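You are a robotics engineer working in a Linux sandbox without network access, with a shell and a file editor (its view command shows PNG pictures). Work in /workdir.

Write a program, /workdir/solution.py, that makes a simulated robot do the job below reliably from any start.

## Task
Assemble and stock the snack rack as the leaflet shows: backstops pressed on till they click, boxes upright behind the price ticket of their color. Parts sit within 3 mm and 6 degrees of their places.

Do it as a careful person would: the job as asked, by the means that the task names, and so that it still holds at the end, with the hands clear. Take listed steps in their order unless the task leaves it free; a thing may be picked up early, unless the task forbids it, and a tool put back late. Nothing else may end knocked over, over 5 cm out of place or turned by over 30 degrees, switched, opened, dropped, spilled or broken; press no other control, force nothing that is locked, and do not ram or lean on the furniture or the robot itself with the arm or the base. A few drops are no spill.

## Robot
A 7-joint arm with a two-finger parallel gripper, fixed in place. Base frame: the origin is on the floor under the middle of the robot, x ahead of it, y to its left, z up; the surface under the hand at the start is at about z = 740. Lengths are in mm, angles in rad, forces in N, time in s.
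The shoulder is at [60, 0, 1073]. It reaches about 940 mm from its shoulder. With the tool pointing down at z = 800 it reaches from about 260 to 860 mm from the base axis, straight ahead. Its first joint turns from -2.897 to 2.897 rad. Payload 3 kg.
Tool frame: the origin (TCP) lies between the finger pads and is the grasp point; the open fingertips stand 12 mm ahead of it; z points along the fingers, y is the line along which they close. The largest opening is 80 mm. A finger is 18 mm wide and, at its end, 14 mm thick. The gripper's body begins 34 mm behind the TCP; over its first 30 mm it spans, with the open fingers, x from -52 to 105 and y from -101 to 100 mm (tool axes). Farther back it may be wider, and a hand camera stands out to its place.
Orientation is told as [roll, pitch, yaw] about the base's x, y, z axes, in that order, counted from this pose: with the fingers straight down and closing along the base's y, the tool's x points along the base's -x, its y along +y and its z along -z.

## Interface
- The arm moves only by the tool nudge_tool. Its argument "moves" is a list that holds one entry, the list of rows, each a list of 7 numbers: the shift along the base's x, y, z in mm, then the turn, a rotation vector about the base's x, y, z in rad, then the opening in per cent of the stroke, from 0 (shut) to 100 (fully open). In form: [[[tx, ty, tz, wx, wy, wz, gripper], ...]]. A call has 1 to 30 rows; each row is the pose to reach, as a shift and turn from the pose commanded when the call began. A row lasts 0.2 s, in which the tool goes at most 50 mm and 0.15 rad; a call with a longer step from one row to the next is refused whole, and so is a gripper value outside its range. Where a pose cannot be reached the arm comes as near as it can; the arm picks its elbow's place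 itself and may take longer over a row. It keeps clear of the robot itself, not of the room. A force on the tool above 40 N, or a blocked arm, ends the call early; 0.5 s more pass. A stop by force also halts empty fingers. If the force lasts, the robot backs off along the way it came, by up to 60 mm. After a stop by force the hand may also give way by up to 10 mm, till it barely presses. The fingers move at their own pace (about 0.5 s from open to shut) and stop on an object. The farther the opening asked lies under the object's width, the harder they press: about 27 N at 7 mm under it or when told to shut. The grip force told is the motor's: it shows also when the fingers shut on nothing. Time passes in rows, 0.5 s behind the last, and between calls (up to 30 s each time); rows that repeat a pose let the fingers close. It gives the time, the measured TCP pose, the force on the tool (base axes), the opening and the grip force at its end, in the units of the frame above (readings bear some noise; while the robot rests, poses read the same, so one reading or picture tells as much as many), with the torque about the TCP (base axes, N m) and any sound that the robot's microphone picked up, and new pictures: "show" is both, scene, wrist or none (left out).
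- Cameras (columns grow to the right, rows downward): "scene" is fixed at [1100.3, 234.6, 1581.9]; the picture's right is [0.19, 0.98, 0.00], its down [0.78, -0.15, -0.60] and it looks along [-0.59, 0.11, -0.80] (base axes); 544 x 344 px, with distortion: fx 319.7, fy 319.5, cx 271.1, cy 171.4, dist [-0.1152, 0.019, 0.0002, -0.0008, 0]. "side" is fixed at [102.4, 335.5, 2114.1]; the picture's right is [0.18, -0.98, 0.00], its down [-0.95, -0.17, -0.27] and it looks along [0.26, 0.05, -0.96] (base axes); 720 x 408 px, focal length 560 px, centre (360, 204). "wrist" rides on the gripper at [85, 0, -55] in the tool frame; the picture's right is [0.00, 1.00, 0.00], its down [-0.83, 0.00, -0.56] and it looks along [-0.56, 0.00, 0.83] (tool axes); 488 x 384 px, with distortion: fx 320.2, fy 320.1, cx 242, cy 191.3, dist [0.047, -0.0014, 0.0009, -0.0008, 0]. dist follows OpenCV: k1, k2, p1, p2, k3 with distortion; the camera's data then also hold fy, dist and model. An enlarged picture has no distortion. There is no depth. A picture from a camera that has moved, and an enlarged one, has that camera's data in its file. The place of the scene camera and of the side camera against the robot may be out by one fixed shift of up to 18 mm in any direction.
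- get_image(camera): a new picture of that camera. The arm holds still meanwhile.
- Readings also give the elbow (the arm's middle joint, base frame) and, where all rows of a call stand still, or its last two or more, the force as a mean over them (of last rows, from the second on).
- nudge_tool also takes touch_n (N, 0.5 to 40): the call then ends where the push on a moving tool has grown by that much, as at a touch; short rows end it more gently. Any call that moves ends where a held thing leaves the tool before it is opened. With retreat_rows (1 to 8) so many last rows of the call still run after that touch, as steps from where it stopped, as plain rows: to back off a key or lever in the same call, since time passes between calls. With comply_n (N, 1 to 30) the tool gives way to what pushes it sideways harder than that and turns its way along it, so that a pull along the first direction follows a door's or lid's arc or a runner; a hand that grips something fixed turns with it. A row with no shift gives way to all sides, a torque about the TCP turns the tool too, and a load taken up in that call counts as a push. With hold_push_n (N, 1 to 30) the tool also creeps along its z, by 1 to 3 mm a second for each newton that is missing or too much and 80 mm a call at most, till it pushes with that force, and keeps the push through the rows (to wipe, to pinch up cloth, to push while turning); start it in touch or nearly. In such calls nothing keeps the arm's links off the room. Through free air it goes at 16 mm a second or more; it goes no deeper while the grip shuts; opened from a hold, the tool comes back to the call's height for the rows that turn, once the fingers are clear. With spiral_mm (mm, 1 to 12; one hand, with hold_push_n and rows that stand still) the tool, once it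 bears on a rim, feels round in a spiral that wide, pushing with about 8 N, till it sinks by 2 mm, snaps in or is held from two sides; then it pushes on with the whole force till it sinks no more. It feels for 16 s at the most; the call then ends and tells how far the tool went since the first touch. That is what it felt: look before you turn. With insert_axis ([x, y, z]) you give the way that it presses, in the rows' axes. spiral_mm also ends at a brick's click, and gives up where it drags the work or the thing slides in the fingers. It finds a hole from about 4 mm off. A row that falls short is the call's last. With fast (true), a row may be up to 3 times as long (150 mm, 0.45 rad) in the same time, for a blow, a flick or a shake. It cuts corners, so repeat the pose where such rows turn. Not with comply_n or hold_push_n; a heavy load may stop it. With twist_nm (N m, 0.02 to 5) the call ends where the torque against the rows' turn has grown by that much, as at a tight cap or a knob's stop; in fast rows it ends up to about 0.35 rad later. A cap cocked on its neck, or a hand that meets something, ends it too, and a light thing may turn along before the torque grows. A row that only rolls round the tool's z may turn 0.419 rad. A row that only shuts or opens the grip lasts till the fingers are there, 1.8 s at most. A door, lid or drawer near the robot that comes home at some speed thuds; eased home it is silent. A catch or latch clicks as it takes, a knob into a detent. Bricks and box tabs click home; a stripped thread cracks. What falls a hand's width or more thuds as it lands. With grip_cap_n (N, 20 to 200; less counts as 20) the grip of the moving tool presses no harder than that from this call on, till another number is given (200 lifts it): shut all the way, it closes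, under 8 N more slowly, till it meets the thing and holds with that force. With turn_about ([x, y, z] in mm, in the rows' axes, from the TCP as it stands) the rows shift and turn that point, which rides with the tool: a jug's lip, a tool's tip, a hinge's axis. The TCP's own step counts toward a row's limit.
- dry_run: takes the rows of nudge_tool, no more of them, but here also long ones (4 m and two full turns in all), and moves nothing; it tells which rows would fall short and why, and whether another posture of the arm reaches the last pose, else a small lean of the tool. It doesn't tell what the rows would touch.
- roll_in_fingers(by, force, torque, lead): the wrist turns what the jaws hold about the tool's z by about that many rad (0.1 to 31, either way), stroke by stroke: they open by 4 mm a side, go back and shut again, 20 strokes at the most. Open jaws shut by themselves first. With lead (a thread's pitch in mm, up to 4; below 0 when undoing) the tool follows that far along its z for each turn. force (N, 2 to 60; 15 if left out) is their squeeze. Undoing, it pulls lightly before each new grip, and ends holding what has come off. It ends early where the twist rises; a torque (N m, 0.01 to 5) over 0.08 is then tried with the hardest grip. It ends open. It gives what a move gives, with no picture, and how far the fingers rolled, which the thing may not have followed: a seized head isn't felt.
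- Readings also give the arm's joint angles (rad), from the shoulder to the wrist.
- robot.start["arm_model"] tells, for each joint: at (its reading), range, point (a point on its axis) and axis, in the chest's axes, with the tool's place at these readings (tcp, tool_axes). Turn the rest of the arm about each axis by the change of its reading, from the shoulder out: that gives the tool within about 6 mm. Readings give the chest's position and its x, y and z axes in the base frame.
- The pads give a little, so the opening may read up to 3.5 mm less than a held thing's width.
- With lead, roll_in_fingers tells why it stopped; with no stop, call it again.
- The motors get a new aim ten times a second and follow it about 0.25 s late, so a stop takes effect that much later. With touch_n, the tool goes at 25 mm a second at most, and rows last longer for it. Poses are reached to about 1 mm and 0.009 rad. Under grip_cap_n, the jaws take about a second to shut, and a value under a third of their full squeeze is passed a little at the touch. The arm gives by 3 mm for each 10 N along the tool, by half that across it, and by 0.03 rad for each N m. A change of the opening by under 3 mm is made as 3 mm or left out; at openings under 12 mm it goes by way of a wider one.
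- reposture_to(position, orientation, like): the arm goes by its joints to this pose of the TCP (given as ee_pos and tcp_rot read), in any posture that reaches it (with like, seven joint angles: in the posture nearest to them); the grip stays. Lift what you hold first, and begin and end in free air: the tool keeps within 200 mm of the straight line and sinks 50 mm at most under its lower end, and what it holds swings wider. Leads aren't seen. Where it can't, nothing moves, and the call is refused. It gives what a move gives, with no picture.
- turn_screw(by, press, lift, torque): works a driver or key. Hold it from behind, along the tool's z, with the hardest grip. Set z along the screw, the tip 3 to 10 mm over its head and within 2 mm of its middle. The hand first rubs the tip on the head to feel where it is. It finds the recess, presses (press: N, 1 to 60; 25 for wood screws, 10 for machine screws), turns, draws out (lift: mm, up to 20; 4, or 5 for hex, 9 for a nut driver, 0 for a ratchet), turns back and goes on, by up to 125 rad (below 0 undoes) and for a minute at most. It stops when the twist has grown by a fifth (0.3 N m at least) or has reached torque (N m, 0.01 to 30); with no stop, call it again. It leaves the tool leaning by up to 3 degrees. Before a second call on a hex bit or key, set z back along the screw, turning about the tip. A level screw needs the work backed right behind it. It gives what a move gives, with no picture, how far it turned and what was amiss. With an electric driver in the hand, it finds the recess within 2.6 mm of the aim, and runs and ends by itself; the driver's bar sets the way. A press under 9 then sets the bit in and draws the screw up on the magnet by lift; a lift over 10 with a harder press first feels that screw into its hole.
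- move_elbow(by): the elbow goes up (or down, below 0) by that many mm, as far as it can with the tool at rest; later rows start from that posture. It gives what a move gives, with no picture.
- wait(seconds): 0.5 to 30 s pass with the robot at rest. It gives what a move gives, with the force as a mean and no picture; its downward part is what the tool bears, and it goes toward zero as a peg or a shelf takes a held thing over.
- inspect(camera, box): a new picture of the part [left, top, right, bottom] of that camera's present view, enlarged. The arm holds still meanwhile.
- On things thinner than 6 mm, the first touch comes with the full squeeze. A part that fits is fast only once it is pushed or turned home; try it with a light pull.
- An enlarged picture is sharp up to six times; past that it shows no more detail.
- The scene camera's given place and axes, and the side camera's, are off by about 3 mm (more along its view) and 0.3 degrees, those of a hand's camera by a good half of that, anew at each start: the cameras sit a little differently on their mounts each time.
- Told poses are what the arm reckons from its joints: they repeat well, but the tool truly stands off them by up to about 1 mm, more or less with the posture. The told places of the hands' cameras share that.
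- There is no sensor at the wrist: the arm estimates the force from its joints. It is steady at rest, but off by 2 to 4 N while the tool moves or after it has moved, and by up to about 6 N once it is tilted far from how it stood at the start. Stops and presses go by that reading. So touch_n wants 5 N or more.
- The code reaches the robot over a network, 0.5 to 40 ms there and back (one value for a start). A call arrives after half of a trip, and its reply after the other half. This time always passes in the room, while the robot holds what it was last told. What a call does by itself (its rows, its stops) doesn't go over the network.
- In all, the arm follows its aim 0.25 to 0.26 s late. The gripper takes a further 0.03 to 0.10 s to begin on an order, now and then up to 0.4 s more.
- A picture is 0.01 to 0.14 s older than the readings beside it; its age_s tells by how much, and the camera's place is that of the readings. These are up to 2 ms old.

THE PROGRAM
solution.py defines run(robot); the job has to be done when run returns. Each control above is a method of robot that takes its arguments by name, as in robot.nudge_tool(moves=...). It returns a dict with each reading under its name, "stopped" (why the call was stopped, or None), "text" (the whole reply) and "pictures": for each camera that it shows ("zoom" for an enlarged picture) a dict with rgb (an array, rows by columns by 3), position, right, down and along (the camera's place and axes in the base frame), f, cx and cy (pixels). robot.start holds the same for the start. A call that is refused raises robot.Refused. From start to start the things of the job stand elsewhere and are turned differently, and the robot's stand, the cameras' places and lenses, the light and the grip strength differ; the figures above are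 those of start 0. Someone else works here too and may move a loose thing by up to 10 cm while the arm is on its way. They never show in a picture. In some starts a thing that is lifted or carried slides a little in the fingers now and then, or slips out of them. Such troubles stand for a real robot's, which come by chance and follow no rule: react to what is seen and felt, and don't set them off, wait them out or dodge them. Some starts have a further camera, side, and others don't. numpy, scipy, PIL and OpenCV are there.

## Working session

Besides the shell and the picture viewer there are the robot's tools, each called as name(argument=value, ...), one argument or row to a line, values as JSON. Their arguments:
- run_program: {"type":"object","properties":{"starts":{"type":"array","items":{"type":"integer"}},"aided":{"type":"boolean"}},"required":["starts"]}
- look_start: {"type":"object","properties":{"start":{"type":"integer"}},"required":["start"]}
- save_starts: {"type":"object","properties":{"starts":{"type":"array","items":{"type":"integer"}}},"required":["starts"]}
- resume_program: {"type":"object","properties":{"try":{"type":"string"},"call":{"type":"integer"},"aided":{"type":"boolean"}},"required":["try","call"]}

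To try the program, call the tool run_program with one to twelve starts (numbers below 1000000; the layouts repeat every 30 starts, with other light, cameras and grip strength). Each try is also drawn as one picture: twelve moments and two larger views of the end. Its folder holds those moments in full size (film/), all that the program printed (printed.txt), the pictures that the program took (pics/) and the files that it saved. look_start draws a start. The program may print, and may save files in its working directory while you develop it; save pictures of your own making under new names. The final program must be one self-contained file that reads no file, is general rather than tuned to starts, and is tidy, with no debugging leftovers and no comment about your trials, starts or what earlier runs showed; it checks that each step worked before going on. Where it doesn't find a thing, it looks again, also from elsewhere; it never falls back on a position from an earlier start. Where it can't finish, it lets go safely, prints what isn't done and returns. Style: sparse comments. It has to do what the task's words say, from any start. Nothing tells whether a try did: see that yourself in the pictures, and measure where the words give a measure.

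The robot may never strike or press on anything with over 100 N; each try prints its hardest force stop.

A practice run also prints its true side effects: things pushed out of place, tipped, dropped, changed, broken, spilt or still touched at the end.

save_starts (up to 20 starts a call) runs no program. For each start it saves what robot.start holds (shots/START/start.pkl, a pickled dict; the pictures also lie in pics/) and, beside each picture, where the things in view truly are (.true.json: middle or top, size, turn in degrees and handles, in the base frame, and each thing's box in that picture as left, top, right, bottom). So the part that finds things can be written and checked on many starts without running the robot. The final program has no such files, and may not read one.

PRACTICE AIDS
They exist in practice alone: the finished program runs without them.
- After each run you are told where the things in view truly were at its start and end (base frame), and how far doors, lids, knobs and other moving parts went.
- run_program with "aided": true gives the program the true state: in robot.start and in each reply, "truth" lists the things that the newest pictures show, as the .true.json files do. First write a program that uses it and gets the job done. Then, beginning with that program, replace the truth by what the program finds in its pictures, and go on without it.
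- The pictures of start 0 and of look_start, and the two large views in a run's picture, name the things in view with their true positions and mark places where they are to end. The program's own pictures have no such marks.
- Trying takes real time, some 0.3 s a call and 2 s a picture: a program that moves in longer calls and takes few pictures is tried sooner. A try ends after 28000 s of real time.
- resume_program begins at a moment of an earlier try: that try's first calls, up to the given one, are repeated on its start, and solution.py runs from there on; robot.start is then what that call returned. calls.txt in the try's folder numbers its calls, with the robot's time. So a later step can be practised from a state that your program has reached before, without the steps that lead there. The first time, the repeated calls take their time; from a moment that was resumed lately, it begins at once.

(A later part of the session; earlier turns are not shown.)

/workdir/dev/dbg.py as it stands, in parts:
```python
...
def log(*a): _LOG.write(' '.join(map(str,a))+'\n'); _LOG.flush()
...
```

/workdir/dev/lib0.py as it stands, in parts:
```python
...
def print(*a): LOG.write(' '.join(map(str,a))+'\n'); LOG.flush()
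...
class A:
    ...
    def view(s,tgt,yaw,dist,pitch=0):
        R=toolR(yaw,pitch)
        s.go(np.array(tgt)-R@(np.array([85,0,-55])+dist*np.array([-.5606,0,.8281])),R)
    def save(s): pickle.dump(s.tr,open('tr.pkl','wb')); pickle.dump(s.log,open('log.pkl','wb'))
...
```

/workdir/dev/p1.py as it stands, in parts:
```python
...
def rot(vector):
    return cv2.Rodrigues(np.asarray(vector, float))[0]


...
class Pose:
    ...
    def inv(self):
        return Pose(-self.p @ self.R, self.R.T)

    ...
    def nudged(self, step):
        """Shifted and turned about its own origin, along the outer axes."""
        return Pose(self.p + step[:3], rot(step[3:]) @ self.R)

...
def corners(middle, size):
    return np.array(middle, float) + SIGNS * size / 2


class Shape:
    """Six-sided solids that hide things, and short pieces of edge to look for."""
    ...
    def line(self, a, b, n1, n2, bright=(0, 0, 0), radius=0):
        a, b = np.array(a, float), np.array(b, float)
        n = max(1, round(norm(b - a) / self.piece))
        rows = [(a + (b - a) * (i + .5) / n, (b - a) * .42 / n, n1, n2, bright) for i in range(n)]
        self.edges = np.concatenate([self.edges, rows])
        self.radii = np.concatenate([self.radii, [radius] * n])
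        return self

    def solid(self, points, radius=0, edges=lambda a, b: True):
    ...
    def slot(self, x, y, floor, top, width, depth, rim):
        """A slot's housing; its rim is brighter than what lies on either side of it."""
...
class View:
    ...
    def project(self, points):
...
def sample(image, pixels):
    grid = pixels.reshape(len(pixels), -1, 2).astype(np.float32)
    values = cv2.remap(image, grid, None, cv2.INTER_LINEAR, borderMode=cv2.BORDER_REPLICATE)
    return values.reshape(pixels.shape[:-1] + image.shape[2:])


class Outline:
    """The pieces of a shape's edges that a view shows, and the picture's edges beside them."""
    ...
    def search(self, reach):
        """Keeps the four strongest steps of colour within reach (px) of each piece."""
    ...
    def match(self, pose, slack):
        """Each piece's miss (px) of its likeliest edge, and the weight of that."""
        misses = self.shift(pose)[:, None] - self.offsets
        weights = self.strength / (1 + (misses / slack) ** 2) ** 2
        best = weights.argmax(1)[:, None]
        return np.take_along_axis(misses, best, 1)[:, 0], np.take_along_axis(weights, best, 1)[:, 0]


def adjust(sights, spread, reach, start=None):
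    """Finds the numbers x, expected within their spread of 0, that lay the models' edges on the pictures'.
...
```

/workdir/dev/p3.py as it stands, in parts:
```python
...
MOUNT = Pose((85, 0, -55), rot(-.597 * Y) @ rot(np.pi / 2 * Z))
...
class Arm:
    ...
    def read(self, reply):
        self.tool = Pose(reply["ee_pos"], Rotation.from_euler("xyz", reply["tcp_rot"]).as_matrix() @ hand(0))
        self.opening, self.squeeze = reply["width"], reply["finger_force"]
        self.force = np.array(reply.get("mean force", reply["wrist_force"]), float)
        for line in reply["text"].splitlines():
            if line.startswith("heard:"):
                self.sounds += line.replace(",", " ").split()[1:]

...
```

run_program(
  starts=[48,10,11,13,15,22,23,25],
  aided=true,
)

```text
start 48: the program ran to its end; ended at 42 s after 34 calls; force stops 0; side effects: none; picture: runs/007_start48/film.png
truly, at the start (base frame, mm): snack rack base middle [600.0, 427.0, 780.0], turned -47.0 degrees; front fence middle [906.0, 277.0, 770.0], turned -43.0 degrees; lane divider middle [745.0, 249.0, 773.0], turned -43.0 degrees; lane divider middle [785.0, 211.0, 773.0], turned -43.0 degrees; red price ticket middle [873.0, 144.0, 762.0], turned -43.0 degrees; green price ticket middle [913.0, 189.0, 762.0], turned -43.0 degrees; blue price ticket middle [832.0, 100.0, 762.0], turned -43.0 degrees; box of raisins middle [445.0, 700.0, 794.0], turned -52.0 degrees; box of raisins middle [438.0, 580.0, 794.0], turned -52.0 degrees; box of mints middle [501.0, 629.0, 794.0], turned -52.0 degrees; box of mints middle [326.0, 721.0, 794.0], turned -52.0 degrees; box of almonds middle [389.0, 771.0, 794.0], turned -52.0 degrees; box of almonds middle [382.0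, 651.0, 794.0], turned -52.0 degrees; backstop middle [261.0, 667.0, 776.0], turned -52.0 degrees; backstop middle [315.0, 598.0, 776.0], turned -52.0 degrees; backstop middle [370.0, 529.0, 776.0], turned -52.0 degrees
truly, at the end (base frame, mm): snack rack base middle [600.0, 427.0, 780.0], turned -47.0 degrees; front fence middle [906.0, 277.0, 770.0], turned -43.0 degrees; lane divider middle [745.0, 249.0, 773.0], turned -43.0 degrees; lane divider middle [785.0, 211.0, 773.0], turned -43.0 degrees; red price ticket middle [873.0, 144.0, 762.0], turned -43.0 degrees; green price ticket middle [913.0, 189.0, 762.0], turned -43.0 degrees; blue price ticket middle [832.0, 100.0, 762.0], turned -43.0 degrees; box of raisins middle [445.0, 700.0, 794.0], turned -52.0 degrees; box of raisins middle [438.0, 580.0, 794.0], turned -52.0 degrees; box of mints middle [501.0, 629.0, 794.0], turned -52.0 degrees; box of mints middle [326.0, 721.0, 794.0], turned -52.0 degrees; box of almonds middle [389.0, 771.0, 794.0], turned -52.0 degrees; box of almonds middle [382.0, 651.0, 794.0], turned -52.0 degrees; backstop middle [261.0, 667.0, 776.0], turned -52.0 degrees; backstop middle [315.0, 598.0, 776.0], turned -52.0 degrees; backstop middle [370.0, 529.0, 776.0], turned -52.0 degrees

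start 10: the program ran to its end; ended at 39 s after 34 calls; force stops 0; side effects: none; picture: runs/007_start10/film.png
truly, at the start (base frame, mm): snack rack base middle [565.0, 327.0, 780.0], turned -41.0 degrees; front fence middle [857.0, 174.0, 770.0], turned -42.0 degrees; lane divider middle [696.0, 144.0, 773.0], turned -42.0 degrees; lane divider middle [737.0, 107.0, 773.0], turned -42.0 degrees; red price ticket middle [826.0, 41.0, 762.0], turned -42.0 degrees; green price ticket middle [866.0, 86.0, 762.0], turned -42.0 degrees; blue price ticket middle [786.0, -3.0, 762.0], turned -42.0 degrees; box of raisins middle [436.0, 632.0, 794.0], turned -43.0 degrees; box of raisins middle [447.0, 512.0, 794.0], turned -43.0 degrees; box of mints middle [501.0, 570.0, 794.0], turned -43.0 degrees; box of mints middle [315.0, 635.0, 794.0], turned -43.0 degrees; box of almonds middle [370.0, 693.0, 794.0], turned -43.0 degrees; box of almonds middle [381.0, 573.0, 794.0], turned -43.0 degrees; backstop middle [259.0, 571.0, 776.0], turned -43.0 degrees; backstop middle [323.0, 511.0, 776.0], turned -43.0 degrees; backstop middle [387.0, 451.0, 776.0], turned -43.0 degrees
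truly, at the end (base frame, mm): snack rack base middle [565.0, 327.0, 780.0], turned -41.0 degrees; front fence middle [857.0, 174.0, 770.0], turned -42.0 degrees; lane divider middle [696.0, 144.0, 773.0], turned -42.0 degrees; lane divider middle [737.0, 107.0, 773.0], turned -42.0 degrees; red price ticket middle [826.0, 41.0, 762.0], turned -42.0 degrees; green price ticket middle [866.0, 86.0, 762.0], turned -42.0 degrees; blue price ticket middle [786.0, -3.0, 762.0], turned -42.0 degrees; box of raisins middle [436.0, 632.0, 794.0], turned -43.0 degrees; box of raisins middle [447.0, 512.0, 794.0], turned -43.0 degrees; box of mints middle [501.0, 570.0, 794.0], turned -43.0 degrees; box of mints middle [315.0, 635.0, 794.0], turned -43.0 degrees; box of almonds middle [370.0, 693.0, 794.0], turned -43.0 degrees; box of almonds middle [381.0, 573.0, 794.0], turned -43.0 degrees; backstop middle [259.0, 571.0, 776.0], turned -43.0 degrees; backstop middle [323.0, 511.0, 776.0], turned -43.0 degrees; backstop middle [387.0, 451.0, 776.0], turned -43.0 degrees

start 11: the program ran to its end; ended at 40 s after 34 calls; force stops 0; side effects: none; picture: runs/007_start11/film.png
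truly, at the start (base frame, mm): snack rack base middle [463.0, 346.0, 780.0], turned -53.0 degrees; front fence middle [751.0, 212.0, 770.0], turned -45.0 degrees; lane divider middle [588.0, 192.0, 773.0], turned -45.0 degrees; lane divider middle [627.0, 153.0, 773.0], turned -45.0 degrees; red price ticket middle [711.0, 82.0, 762.0], turned -45.0 degrees; green price ticket middle [754.0, 124.0, 762.0], turned -45.0 degrees; blue price ticket middle [668.0, 40.0, 762.0], turned -45.0 degrees; box of raisins middle [313.0, 644.0, 794.0], turned -43.0 degrees; box of raisins middle [324.0, 524.0, 794.0], turned -43.0 degrees; box of mints middle [378.0, 582.0, 794.0], turned -43.0 degrees; box of mints middle [192.0, 647.0, 794.0], turned -43.0 degrees; box of almonds middle [247.0, 705.0, 794.0], turned -43.0 degrees; box of almonds middle [258.0, 585.0, 794.0], turned -43.0 degrees; backstop middle [136.0, 584.0, 776.0], turned -43.0 degrees; backstop middle [200.0, 523.0, 776.0], turned -43.0 degrees; backstop middle [264.0, 463.0, 776.0], turned -43.0 degrees
truly, at the end (base frame, mm): snack rack base middle [463.0, 346.0, 780.0], turned -53.0 degrees; front fence middle [751.0, 212.0, 770.0], turned -45.0 degrees; lane divider middle [588.0, 192.0, 773.0], turned -45.0 degrees; lane divider middle [627.0, 153.0, 773.0], turned -45.0 degrees; red price ticket middle [711.0, 82.0, 762.0], turned -45.0 degrees; green price ticket middle [754.0, 124.0, 762.0], turned -45.0 degrees; blue price ticket middle [668.0, 40.0, 762.0], turned -45.0 degrees; box of raisins middle [313.0, 644.0, 794.0], turned -43.0 degrees; box of raisins middle [324.0, 524.0, 794.0], turned -43.0 degrees; box of mints middle [378.0, 582.0, 794.0], turned -43.0 degrees; box of mints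 middle [192.0, 647.0, 794.0], turned -43.0 degrees; box of almonds middle [247.0, 705.0, 794.0], turned -43.0 degrees; box of almonds middle [258.0, 585.0, 794.0], turned -43.0 degrees; backstop middle [136.0, 584.0, 776.0], turned -43.0 degrees; backstop middle [200.0, 523.0, 776.0], turned -43.0 degrees; backstop middle [264.0, 463.0, 776.0], turned -43.0 degrees

start 13: the program ran to its end; ended at 40 s after 34 calls; force stops 0; side effects: none; picture: runs/007_start13/film.png
truly, at the start (base frame, mm): snack rack base middle [510.0, 411.0, 780.0], turned -47.0 degrees; front fence middle [804.0, 216.0, 770.0], turned -61.0 degrees; lane divider middle [642.0, 240.0, 773.0], turned -61.0 degrees; lane divider middle [669.0, 192.0, 773.0], turned -61.0 degrees; red price ticket middle [731.0, 101.0, 762.0], turned -61.0 degrees; green price ticket middle [783.0, 130.0, 762.0], turned -61.0 degrees; blue price ticket middle [679.0, 71.0, 762.0], turned -61.0 degrees; box of raisins middle [358.0, 698.0, 794.0], turned -42.0 degrees; box of raisins middle [371.0, 579.0, 794.0], turned -42.0 degrees; box of mints middle [425.0, 638.0, 794.0], turned -42.0 degrees; box of mints middle [238.0, 699.0, 794.0], turned -42.0 degrees; box of almonds middle [291.0, 759.0, 794.0], turned -42.0 degrees; box of almonds middle [304.0, 639.0, 794.0], turned -42.0 degrees; backstop middle [182.0, 635.0, 776.0], turned -42.0 degrees; backstop middle [247.0, 576.0, 776.0], turned -42.0 degrees; backstop middle [312.0, 517.0, 776.0], turned -42.0 degrees
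truly, at the end (base frame, mm): snack rack base middle [510.0, 411.0, 780.0], turned -47.0 degrees; front fence middle [804.0, 216.0, 770.0], turned -61.0 degrees; lane divider middle [642.0, 240.0, 773.0], turned -61.0 degrees; lane divider middle [669.0, 192.0, 773.0], turned -61.0 degrees; red price ticket middle [731.0, 101.0, 762.0], turned -61.0 degrees; green price ticket middle [783.0, 130.0, 762.0], turned -61.0 degrees; blue price ticket middle [679.0, 71.0, 762.0], turned -61.0 degrees; box of raisins middle [358.0, 698.0, 794.0], turned -42.0 degrees; box of raisins middle [371.0, 579.0, 794.0], turned -42.0 degrees; box of mints middle [425.0, 638.0, 794.0], turned -42.0 degrees; box of mints middle [238.0, 699.0, 794.0], turned -42.0 degrees; box of almonds middle [291.0, 759.0, 794.0], turned -42.0 degrees; box of almonds middle [304.0, 639.0, 794.0], turned -42.0 degrees; backstop middle [182.0, 635.0, 776.0], turned -42.0 degrees; backstop middle [247.0, 576.0, 776.0], turned -42.0 degrees; backstop middle [312.0, 517.0, 776.0], turned -42.0 degrees

start 15: the program ran to its end; ended at 41 s after 34 calls; force stops 0; side effects: none; picture: runs/007_start15/film.png
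truly, at the start (base frame, mm): snack rack base middle [595.0, 404.0, 780.0], turned -42.0 degrees; front fence middle [869.0, 231.0, 770.0], turned -39.0 degrees; lane divider middle [710.0, 193.0, 773.0], turned -39.0 degrees; lane divider middle [752.0, 158.0, 773.0], turned -39.0 degrees; red price ticket middle [844.0, 97.0, 762.0], turned -39.0 degrees; green price ticket middle [882.0, 143.0, 762.0], turned -39.0 degrees; blue price ticket middle [806.0, 50.0, 762.0], turned -39.0 degrees; box of raisins middle [419.0, 646.0, 794.0], turned -60.0 degrees; box of raisins middle [395.0, 528.0, 794.0], turned -60.0 degrees; box of mints middle [464.0, 568.0, 794.0], turned -60.0 degrees; box of mints middle [304.0, 683.0, 794.0], turned -60.0 degrees; box of almonds middle [373.0, 723.0, 794.0], turned -60.0 degrees; box of almonds middle [350.0, 605.0, 794.0], turned -60.0 degrees; backstop middle [232.0, 638.0, 776.0], turned -60.0 degrees; backstop middle [277.0, 562.0, 776.0], turned -60.0 degrees; backstop middle [321.0, 486.0, 776.0], turned -60.0 degrees
truly, at the end (base frame, mm): snack rack base middle [595.0, 404.0, 780.0], turned -42.0 degrees; front fence middle [869.0, 231.0, 770.0], turned -39.0 degrees; lane divider middle [710.0, 193.0, 773.0], turned -39.0 degrees; lane divider middle [752.0, 158.0, 773.0], turned -39.0 degrees; red price ticket middle [844.0, 97.0, 762.0], turned -39.0 degrees; green price ticket middle [882.0, 143.0, 762.0], turned -39.0 degrees; blue price ticket middle [806.0, 50.0, 762.0], turned -39.0 degrees; box of raisins middle [419.0, 646.0, 794.0], turned -60.0 degrees; box of raisins middle [395.0, 528.0, 794.0], turned -60.0 degrees; box of mints middle [464.0, 568.0, 794.0], turned -60.0 degrees; box of mints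 middle [304.0, 683.0, 794.0], turned -60.0 degrees; box of almonds middle [373.0, 723.0, 794.0], turned -60.0 degrees; box of almonds middle [350.0, 605.0, 794.0], turned -60.0 degrees; backstop middle [232.0, 638.0, 776.0], turned -60.0 degrees; backstop middle [277.0, 562.0, 776.0], turned -60.0 degrees; backstop middle [321.0, 486.0, 776.0], turned -60.0 degrees

start 22: the program ran to its end; ended at 44 s after 34 calls; force stops 0; side effects: none; picture: runs/007_start22/film.png
truly, at the start (base frame, mm): snack rack base middle [566.0, 297.0, 780.0], turned -42.0 degrees; front fence middle [842.0, 141.0, 770.0], turned -50.0 degrees; lane divider middle [678.0, 135.0, 773.0], turned -50.0 degrees; lane divider middle [714.0, 92.0, 773.0], turned -50.0 degrees; red price ticket middle [792.0, 14.0, 762.0], turned -50.0 degrees; green price ticket middle [838.0, 53.0, 762.0], turned -50.0 degrees; blue price ticket middle [746.0, -24.0, 762.0], turned -50.0 degrees; box of raisins middle [399.0, 578.0, 794.0], turned -46.0 degrees; box of raisins middle [404.0, 458.0, 794.0], turned -46.0 degrees; box of mints middle [462.0, 513.0, 794.0], turned -46.0 degrees; box of mints middle [279.0, 587.0, 794.0], turned -46.0 degrees; box of almonds middle [337.0, 643.0, 794.0], turned -46.0 degrees; box of almonds middle [341.0, 523.0, 794.0], turned -46.0 degrees; backstop middle [219.0, 527.0, 776.0], turned -46.0 degrees; backstop middle [280.0, 464.0, 776.0], turned -46.0 degrees; backstop middle [341.0, 400.0, 776.0], turned -46.0 degrees
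truly, at the end (base frame, mm): snack rack base middle [566.0, 297.0, 780.0], turned -42.0 degrees; front fence middle [842.0, 141.0, 770.0], turned -50.0 degrees; lane divider middle [678.0, 135.0, 773.0], turned -50.0 degrees; lane divider middle [714.0, 92.0, 773.0], turned -50.0 degrees; red price ticket middle [792.0, 14.0, 762.0], turned -50.0 degrees; green price ticket middle [838.0, 53.0, 762.0], turned -50.0 degrees; blue price ticket middle [746.0, -24.0, 762.0], turned -50.0 degrees; box of raisins middle [399.0, 578.0, 794.0], turned -46.0 degrees; box of raisins middle [404.0, 458.0, 794.0], turned -46.0 degrees; box of mints middle [462.0, 513.0, 794.0], turned -46.0 degrees; box of mints middle [279.0, 587.0, 794.0], turned -46.0 degrees; box of almonds middle [337.0, 643.0, 794.0], turned -46.0 degrees; box of almonds middle [341.0, 523.0, 794.0], turned -46.0 degrees; backstop middle [219.0, 527.0, 776.0], turned -46.0 degrees; backstop middle [280.0, 464.0, 776.0], turned -46.0 degrees; backstop middle [341.0, 400.0, 776.0], turned -46.0 degrees

start 23: the program ran to its end; ended at 40 s after 34 calls; force stops 0; side effects: none; picture: runs/007_start23/film.png
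truly, at the start (base frame, mm): snack rack base middle [543.0, 303.0, 780.0], turned -41.0 degrees; front fence middle [813.0, 132.0, 770.0], turned -32.0 degrees; lane divider middle [659.0, 76.0, 773.0], turned -32.0 degrees; lane divider middle [706.0, 46.0, 773.0], turned -32.0 degrees; red price ticket middle [804.0, -4.0, 762.0], turned -32.0 degrees; green price ticket middle [836.0, 47.0, 762.0], turned -32.0 degrees; blue price ticket middle [772.0, -55.0, 762.0], turned -32.0 degrees; box of raisins middle [399.0, 577.0, 794.0], turned -45.0 degrees; box of raisins middle [406.0, 456.0, 794.0], turned -45.0 degrees; box of mints middle [462.0, 513.0, 794.0], turned -45.0 degrees; box of mints middle [279.0, 584.0, 794.0], turned -45.0 degrees; box of almonds middle [336.0, 640.0, 794.0], turned -45.0 degrees; box of almonds middle [342.0, 520.0, 794.0], turned -45.0 degrees; backstop middle [220.0, 523.0, 776.0], turned -45.0 degrees; backstop middle [282.0, 460.0, 776.0], turned -45.0 degrees; backstop middle [344.0, 398.0, 776.0], turned -45.0 degrees
truly, at the end (base frame, mm): snack rack base middle [543.0, 303.0, 780.0], turned -41.0 degrees; front fence middle [813.0, 132.0, 770.0], turned -32.0 degrees; lane divider middle [659.0, 76.0, 773.0], turned -32.0 degrees; lane divider middle [706.0, 46.0, 773.0], turned -32.0 degrees; red price ticket middle [804.0, -4.0, 762.0], turned -32.0 degrees; green price ticket middle [836.0, 47.0, 762.0], turned -32.0 degrees; blue price ticket middle [772.0, -55.0, 762.0], turned -32.0 degrees; box of raisins middle [399.0, 577.0, 794.0], turned -45.0 degrees; box of raisins middle [406.0, 456.0, 794.0], turned -45.0 degrees; box of mints middle [462.0, 513.0, 794.0], turned -45.0 degrees; box of mints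 middle [279.0, 584.0, 794.0], turned -45.0 degrees; box of almonds middle [336.0, 640.0, 794.0], turned -45.0 degrees; box of almonds middle [342.0, 520.0, 794.0], turned -45.0 degrees; backstop middle [220.0, 523.0, 776.0], turned -45.0 degrees; backstop middle [282.0, 460.0, 776.0], turned -45.0 degrees; backstop middle [344.0, 398.0, 776.0], turned -45.0 degrees

start 25: the program ran to its end; ended at 42 s after 34 calls; force stops 0; side effects: none; picture: runs/007_start25/film.png
truly, at the start (base frame, mm): snack rack base middle [553.0, 300.0, 780.0], turned -51.0 degrees; front fence middle [843.0, 131.0, 770.0], turned -50.0 degrees; lane divider middle [680.0, 123.0, 773.0], turned -50.0 degrees; lane divider middle [715.0, 81.0, 773.0], turned -50.0 degrees; red price ticket middle [794.0, 4.0, 762.0], turned -50.0 degrees; green price ticket middle [840.0, 42.0, 762.0], turned -50.0 degrees; blue price ticket middle [748.0, -35.0, 762.0], turned -50.0 degrees; box of raisins middle [374.0, 554.0, 794.0], turned -52.0 degrees; box of raisins middle [365.0, 434.0, 794.0], turned -52.0 degrees; box of mints middle [429.0, 482.0, 794.0], turned -52.0 degrees; box of mints middle [256.0, 576.0, 794.0], turned -52.0 degrees; box of almonds middle [319.0, 625.0, 794.0], turned -52.0 degrees; box of almonds middle [310.0, 505.0, 794.0], turned -52.0 degrees; backstop middle [189.0, 523.0, 776.0], turned -52.0 degrees; backstop middle [243.0, 453.0, 776.0], turned -52.0 degrees; backstop middle [297.0, 383.0, 776.0], turned -52.0 degrees
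truly, at the end (base frame, mm): snack rack base middle [553.0, 300.0, 780.0], turned -51.0 degrees; front fence middle [843.0, 131.0, 770.0], turned -50.0 degrees; lane divider middle [680.0, 123.0, 773.0], turned -50.0 degrees; lane divider middle [715.0, 81.0, 773.0], turned -50.0 degrees; red price ticket middle [794.0, 4.0, 762.0], turned -50.0 degrees; green price ticket middle [840.0, 42.0, 762.0], turned -50.0 degrees; blue price ticket middle [748.0, -35.0, 762.0], turned -50.0 degrees; box of raisins middle [374.0, 554.0, 794.0], turned -52.0 degrees; box of raisins middle [365.0, 434.0, 794.0], turned -52.0 degrees; box of mints middle [429.0, 482.0, 794.0], turned -52.0 degrees; box of mints middle [256.0, 576.0, 794.0], turned -52.0 degrees; box of almonds middle [319.0, 625.0, 794.0], turned -52.0 degrees; box of almonds middle [310.0, 505.0, 794.0], turned -52.0 degrees; backstop middle [189.0, 523.0, 776.0], turned -52.0 degrees; backstop middle [243.0, 453.0, 776.0], turned -52.0 degrees; backstop middle [297.0, 383.0, 776.0], turned -52.0 degrees
```

```bash
cd /workdir
for s in 48 11; do grep -h "settle\|out of\|stopped\|real" runs/007_start$s/log.txt | cut -c1-120; done;  python3 - <<'E'
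import pickle,glob,numpy as np
from PIL import Image
R=[pickle.load(open(f,'rb')) for f in sorted(glob.glob('runs/007*/log.pkl'))]
im=[L[0]['pic']['rgb'][::-1,::-1] for L in R]+[R[i][k]['pic']['rgb'][::-1,::-1] for i,k in ((0,6),(1,7),(2,2),(3,5))]
Image.fromarray(np.vstack([np.hstack(im[i:i+4]) for i in (0,4,8)])).resize((1560,921),Image.LANCZOS).save('m.png')
E
```

```text
settle 0 [0.4 0.  0.8] [-0.1  -2.83 -0.49]
settle 1 [ 0.2 -0.3 -0.8] [-0.1  -2.83 -0.49]
settle 2 [ 0.3 -0.6  0.1] [-1.21  5.7  -0.5 ]
settle 3 [-0.6  0.8  0. ] [-1.46 -1.36 -1.49]
settle 4 [-0.4  1.   0.3] [-0.1  -2.83 -1.49]
settle 5 [-0.4  0.9 -0.3] [-1.46 -1.36 -1.49]
settle 0 [-0.9  0.9  0.1] [ 1.96 -5.02  1.51]
settle 1 [ 0.6 -0.5 -0.5] [0.14 4.24 2.51]
settle 2 [ 0.5 -0.3 -0.2] [0.82 3.51 2.51]
settle 3 [-1.   0.9  1. ] [ 1.93 -5.03 -6.49]
settle 4 [-0.6  0.6  0.3] [ 1.93 -5.03 -6.49]
settle 5 [-0.5  0.   0.5] [ 1.93 -5.03 -6.49]
real 34 cpu 0
settle 0 [-0.7  0.  -0.4] [1.6  1.21 2.23]
settle 1 [ 0.2 -0.1 -0.4] [ 1.21 -1.6   2.23]
settle 2 [ 0.3 -0.2  0.1] [ 1.2  -1.6  -6.77]
settle 3 [ 0.6 -0.2  0.5] [-8.6  -0.23  2.25]
settle 4 [0.2 0.5 0.6] [-7.    0.98  1.24]
settle 5 [0.  0.6 1. ] [-7.    0.98  1.24]
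settle 0 [-0.3  0.2  0.6] [0.39 2.8  1.23]
settle 1 [0.3 0.4 0.3] [0.39 2.8  1.23]
settle 2 [0.2 0.4 0.2] [0.39 2.8  1.23]
settle 3 [-0.2 -0.7 -0.9] [-0.18 -6.4   1.24]
settle 4 [ 0.  -0.5 -0.7] [-0.18 -6.4   1.24]
settle 5 [-0.3 -0.3 -0.6] [-0.18 -6.4   1.24]
real 33 cpu 0
```

View /workdir/m.png

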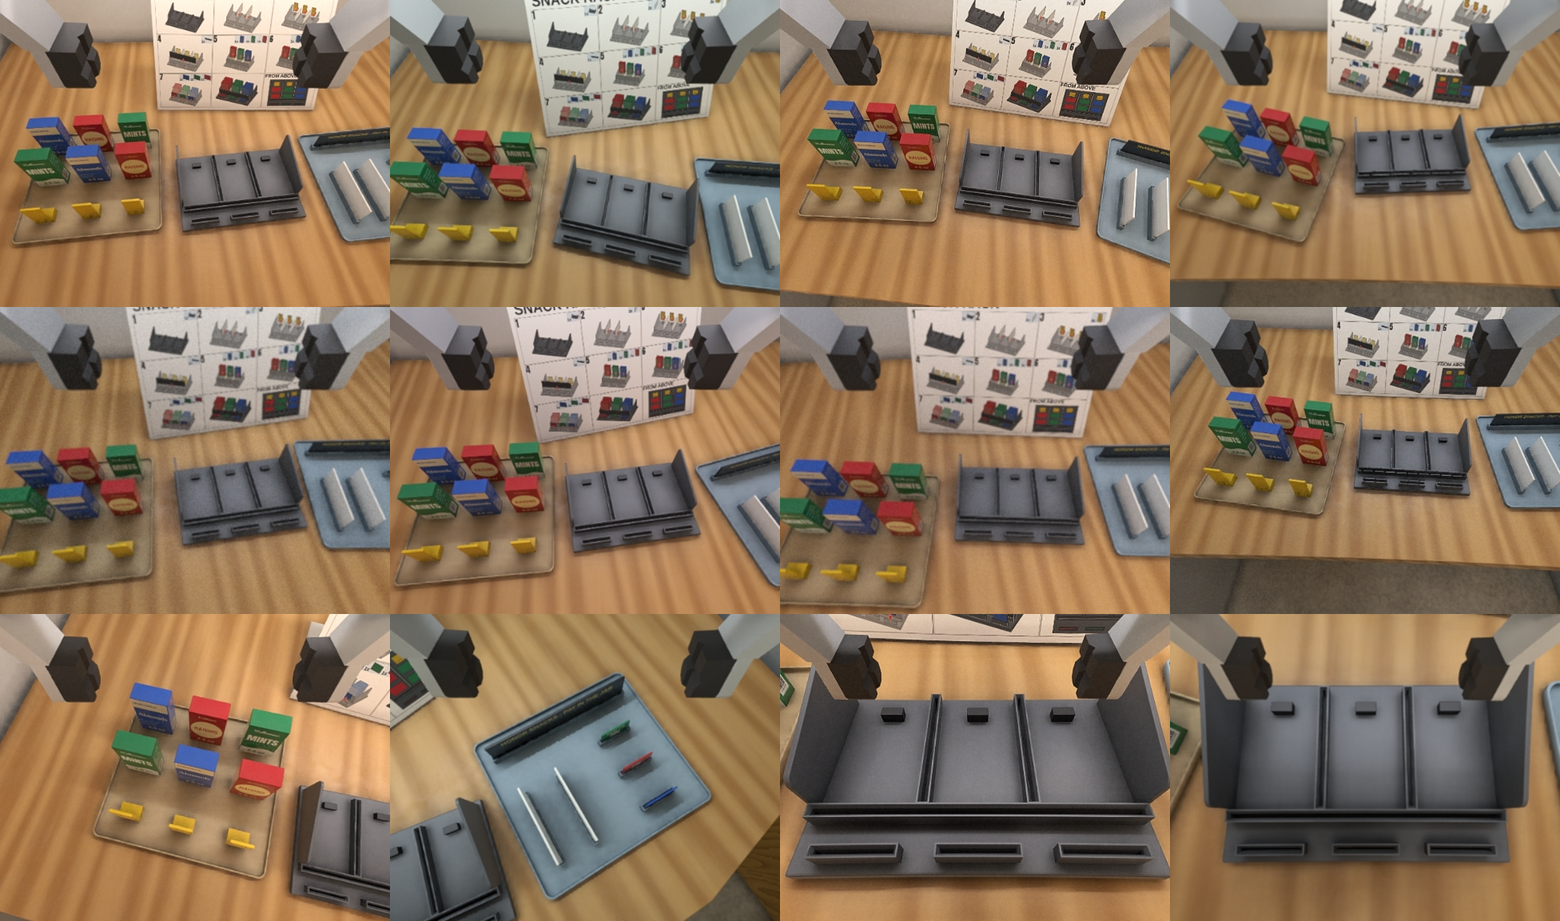

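```bash
cd /workdir; cat > dev/p2.py <<'E'


# ---------------------------------------------------------------- the kit (mm; x to the right, y to the rear)

FLOOR, TRAY_FLOOR, SLOT_DEPTH = 12, 4, 14
LANES = {"red": -80, "green": 0, "blue": 80}


def rack_shape():
    shape = Shape(8).solid(corners((0, 0, 6), (252, 170, 12)), 2.8, lambda a, b: a[2] + b[2] > 1)
    top = FLOOR + SLOT_DEPTH - .2
    shape.slot(0, -45.2, FLOOR, top, 240, 10.8, 1.4)
    for x in LANES.values():
        shape.slot(x, -73.2, FLOOR, top, 56.8, 9.4, 1.4)
        shape.solid(corners((x, 57, 16.8), (19.8, 9.8, 9.6)), edges=lambda a, b: a[2] + b[2] > 25)
    for side in (-1, 1):
        shape.slot(40 * side, 17.7, FLOOR, top, 9.8, 117, 1.4)
        wall = corners((120.6 * side, 18.8, 20), (4.6, 115.6, 16))
        wall[1::2, 2] = 51.5, 81.5, 51.5, 81.5
        shape.solid(wall, 1.2, lambda a, b: a[2] + b[2] > 25)
    return shape


def finger_shape(side):
    out, shape = side * Y, Shape(2)
    shape.solid(corners((0, 6.5 * side, 2.5), (20, 16, 16.5)), edges=None)
    shank = corners((0, 8 * side, -22), (22, 16, 36))
    shank[::2, 1] += side * np.where(abs(shank[::2, 1]) > 8, 28, 10)
    shape.solid(shank, edges=None)
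    shape.solids[..., 3] -= .1
    for a, b, bright in (((9, 9, -4), (9, 9, 9), out), ((9, 1, -4.9), (9, 7, -4.9), -Z),
                         ((9, 1, 9.8), (9, 8, 9.8), Z), ((7, 8, -4.9), (-7, 8, -4.9), out)):
        shape.line(a * (X + out + Z), b * (X + out + Z), X, X, bright)
    return shape


RACK = rack_shape()
FINGERS = {side: finger_shape(side) for side in (-1, 1)}


def fingers(view):
    return [(shape, view.tool @ Pose(side * view.opening / 2 * Y)) for side, shape in FINGERS.items()]
E
python3 - <<'E'
s=open('/workdir/dev/p2.py').read()
s=s.replace('''    out, shape = side * Y, Shape(2)
    shape.solid(corners((0, 6.5''','''    shape = Shape().solid(corners((0, 6.5''').replace('''    shape.solid(shank, edges=None)
    shape.solids[..., 3] -= .1
''','''    return shape.solid(shank, edges=None)


def pad_shape(side):
    out, shape = side * Y, Shape(2)
''').replace('''(-1, 1)}


def fingers(view):''','''(-1, 1)}
PADS = {side: pad_shape(side) for side in (-1, 1)}


def fingers(view, shapes=FINGERS):''').replace("in FINGERS.items()]","in shapes.items()]")
open('/workdir/dev/p2.py','w').write(s)
E
cat > dev/t.py <<'E'
import os,glob,pickle,time,sys
for f in ('p1','p2','p2b','p3'):
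    if os.path.exists(f'dev/{f}.py'): exec(open(f'dev/{f}.py').read())
from PIL import Image
np.set_printoptions(suppress=True,precision=2,linewidth=190)
def draw(view,bodies,sc=2,others=()):
    im=cv2.resize(view.rgb,None,fx=sc,fy=sc,interpolation=cv2.INTER_CUBIC); im=(255*(im/255.)**.7).astype('u1')
    for i,(sh,po) in enumerate(bodies):
        o=Outline(view,sh,po,[b for j,b in enumerate(bodies) if j!=i]+list(others)).search(3); m,w=o.match(po,2)
        for p,a,ww in zip(o.pixels,o.along,w):
            cv2.line(im,tuple(np.int32(((p-a*.6+.5)*sc-.5)*16)),tuple(np.int32(((p+a*.6+.5)*sc-.5)*16)),(0,255,0) if ww>.4 else (255,0,255),1,cv2.LINE_AA,4)
    return im[::-1,::-1] if view.tool is not None else im
def views(run,mount=None):
    L=pickle.load(open(run+'/log.pkl','rb'));V=[]
    for l in L:
        v=View(l['pic'],Pose(l['p'],l['R']),l['w']);v.camera=v.tool@(mount or MOUNT);v.truth=l['truth'];v.tag=l.get('tag');V.append(v)
    return V
def tpose(t,foot=False): return Pose([*t['centre'][:2],t['foot_top_z'][0] if foot else t['centre'][2]],rot(np.radians(t['yaw'])*Z))
def named(T,n): return [t for t in T if n in t['name']]
def grid(ims,c,f='m.png'):
    ims=list(ims)+[ims[0]*0]*(-len(ims)%c);Image.fromarray(np.vstack([np.hstack(ims[i:i+c]) for i in range(0,len(ims),c)])).save(f)
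def calib(V,B,pads=True):
    def s0(x):
        for v in V: v.camera=v.tool@MOUNT.nudged(x[:6])
        return [(v,*f,[]) for v in V for f in fingers(v,PADS)]
    sp=[2.5]*3+[.005]*3
    x,q0=adjust(s0,sp,20)
    def s1(x): return (s0(x) if pads else s0(x)[:0])+[(v,RACK,B.nudged(x[6:]),fingers(v)) for v in V]
    x,q=adjust(s1,sp+[3,3,3,1e-6,1e-6,.02],6,np.r_[x,np.zeros(6)]);s1(x)
    return MOUNT.nudged(x[:6]),B.nudged(x[6:]),x,q
E
cat > dev/t1.py <<'E'
exec(open('dev/t.py').read())
C={};ims=[]
for r in sorted(glob.glob('runs/007*')):
    V=views(r);B=tpose(named(V[1].truth,'base')[0],1)
    for idx,pads in (([1,2,3,4,5],False),([0,1,2],True),([1,2,3,4,5],True)):
        M,B2,x,q=calib([V[i] for i in idx],B,pads)
        print(r[9:],len(idx),int(pads),x[:3],x[3:6]*1000,'tcp',M(MOUNT.inv().p),'rack',x[6:9],round(x[11]*1000,1),np.array(q[-len(idx)-1:]))
    C[r]=(M.p,M.R,B2.p,B2.R);ims.append(draw(V[2],[(RACK,B2)]+fingers(V[2],PADS),1.5))
pickle.dump(C,open('dev/cal.pkl','wb'))
r='runs/007_start11';V=views(r,Pose(*C[r][:2]));F=tpose(named(V[7].truth,'fence')[0],1);S=2.4
xx,yy=np.meshgrid(np.arange(732)/S-152.5,40-np.arange(720)/S)
a=sample(V[8].rgb,V[8].project(F(np.stack([xx,yy,0*xx+4],-1))))
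F=tpose(named(V[6].truth,'backstop')[1],1);b=sample(V[6].rgb,V[6].project(F(np.stack([xx,yy+200,0*xx+4],-1))))
Image.fromarray(np.vstack([np.hstack([ims[3],ims[5]]),np.hstack([a,b])])).save('m.png')
A=[]
for r in C:
    T=views(r)[7].truth;F=tpose(named(T,'fence')[0]).inv();A.append([F(t['centre']) for t in named(T,'div')+named(T,'ticket')])
print(np.mean(A,0))
E
python3 dev/t1.py
```

```text
start10 5 0 [ 1.48  1.56 -0.56] [  5.07 -10.37   8.71] tcp [ 0.92  0.54 -1.44] rack [ 1.05 -0.23  1.23] -10.8 [0.61 0.78 0.6  0.68 0.82]
start10 3 1 [-0.62  0.55 -0.78] [ 5.27 -8.43  1.92] tcp [-1.08  0.1  -1.5 ] rack [2.4  1.32 1.43] -3.9 [0.72 0.61 0.76 0.82]
start10 5 1 [-0.97  0.71 -1.55] [4.26 0.01 4.43] tcp [-0.97  0.1  -1.55] rack [ 1.3  -0.08  1.11] -6.8 [0.71 0.75 0.6  0.56 0.63 0.78]
start11 5 0 [-1.43 -1.17  0.64] [ 2.48 -1.98  4.02] tcp [-1.54 -1.65  0.47] rack [-0.2   0.1   0.13] -6.1 [0.76 0.83 0.74 0.75 0.85]
start11 3 1 [-1.52 -1.55  1.39] [ 2.09 -2.75  3.04] tcp [-1.67 -1.92  1.16] rack [-0.    0.03 -0.39] -5.4 [0.78 0.62 0.76 0.83]
start11 5 1 [-1.49 -1.72  1.35] [ 1.71 -2.7   1.49] tcp [-1.64 -1.94  1.12] rack [-0.15  0.1  -0.34] -3.8 [0.74 0.76 0.82 0.73 0.74 0.85]
start13 5 0 [ 0.9   0.32 -3.12] [-1.17  1.49  2.01] tcp [ 0.98  0.21 -2.99] rack [0.52 0.11 0.95] -5.1 [0.81 0.88 0.82 0.83 0.87]
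start13 3 1 [ 0.57  0.01 -1.41] [-1.55 -0.38  1.54] tcp [ 0.54 -0.03 -1.44] rack [ 1.12  0.48 -0.69] -4.7 [0.73 0.7  0.83 0.89]
start13 5 1 [ 0.7  -0.1  -1.59] [-2.21  0.47  0.83] tcp [ 0.73 -0.04 -1.55] rack [ 0.62  0.15 -0.1 ] -4.0 [0.7  0.81 0.85 0.81 0.82 0.8 ]
start15 5 0 [ 2.57 -0.75 -4.4 ] [ 2.8  -0.18 -3.92] tcp [ 2.56 -0.57 -4.41] rack [ 0.49  0.68 -0.09] 5.0 [0.73 0.8  0.7  0.71 0.79]
start15 3 1 [ 2.68 -0.42 -3.6 ] [ 2.29 -0.28 -1.16] tcp [ 2.67 -0.45 -3.62] rack [ 0.29  0.6  -0.88] 2.5 [0.73 0.64 0.72 0.81]
start15 5 1 [ 2.76 -0.44 -3.51] [ 2.59 -1.64 -1.55] tcp [ 2.67 -0.45 -3.65] rack [ 0.47  0.67 -0.68] 2.6 [0.73 0.73 0.81 0.7  0.7  0.79]
start22 5 0 [ 1.2   0.58 -1.34] [-1.14 -0.37  2.55] tcp [ 1.18  0.43 -1.37] rack [-0.29  1.24 -0.11] -6.4 [0.66 0.72 0.66 0.65 0.76]
start22 3 1 [ 0.86  0.57 -0.47] [ 0.2  -0.94  0.46] tcp [ 0.81  0.52 -0.55] rack [ 0.06  1.51 -0.95] -3.0 [0.74 0.6  0.66 0.73]
start22 5 1 [ 0.91  0.58 -0.56] [ 0.03 -0.41  0.71] tcp [ 0.88  0.52 -0.59] rack [-0.23  1.31 -0.73] -4.3 [0.73 0.66 0.71 0.65 0.65 0.75]
start23 5 0 [ 2.26  0.66 -3.01] [-1.94  0.85 -2.22] tcp [ 2.31  0.96 -2.94] rack [0.62 0.21 0.65] 0.9 [0.78 0.84 0.76 0.75 0.84]
start23 3 1 [ 1.85  0.78 -1.59] [-2.33  0.75  0.23] tcp [ 1.89  0.89 -1.53] rack [ 0.88  0.42 -0.74] -1.9 [0.77 0.66 0.79 0.84]
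start23 5 1 [ 2.01  0.62 -1.61] [-2.78 -0.05 -1.25] tcp [ 2.01  0.87 -1.61] rack [ 0.69  0.27 -0.33] -0.1 [0.72 0.78 0.83 0.74 0.74 0.79]
start25 5 0 [ 3.89 -2.38 -1.43] [ -2.02  -7.52 -10.68] tcp [ 3.48 -1.36 -2.07] rack [-0.72  0.87  0.76] 3.5 [0.65 0.71 0.59 0.63 0.75]
start25 3 1 [ 1.58 -0.47 -1.06] [ 0.67 -2.88 -1.32] tcp [ 1.42 -0.4  -1.3 ] rack [ 0.6   2.23 -0.23] -4.2 [0.73 0.57 0.63 0.76]
start25 5 1 [ 1.58 -0.58 -1.41] [-0.88  0.28 -0.9 ] tcp [ 1.59 -0.46 -1.39] rack [-0.51  1.13  0.14] -6.1 [0.72 0.68 0.48 0.6  0.6  0.7 ]
start48 5 0 [0.09 0.02 1.22] [0.24 0.58 0.58] tcp [ 0.12 -0.05  1.27] rack [ 0.64 -0.03  0.08] 0.3 [0.83 0.87 0.8  0.8  0.89]
start48 3 1 [-0.23 -0.03  1.71] [-0.75 -1.29  1.48] tcp [-0.3  -0.11  1.6 ] rack [ 0.96  0.37 -0.19] -0.5 [0.77 0.7  0.84 0.88]
start48 5 1 [-0.28 -0.02  1.47] [-0.59  1.45  1.5 ] tcp [-0.2  -0.11  1.59] rack [ 0.7   0.06 -0.19] -0.8 [0.77 0.83 0.87 0.8  0.79 0.89]
[[ -99.86 -129.74    3.  ]
 [ -44.64 -129.97    3.  ]
 [  65.2  -119.78   -8.  ]
 [  65.15  -59.8    -8.  ]
 [  65.18 -179.82   -8.  ]]
```

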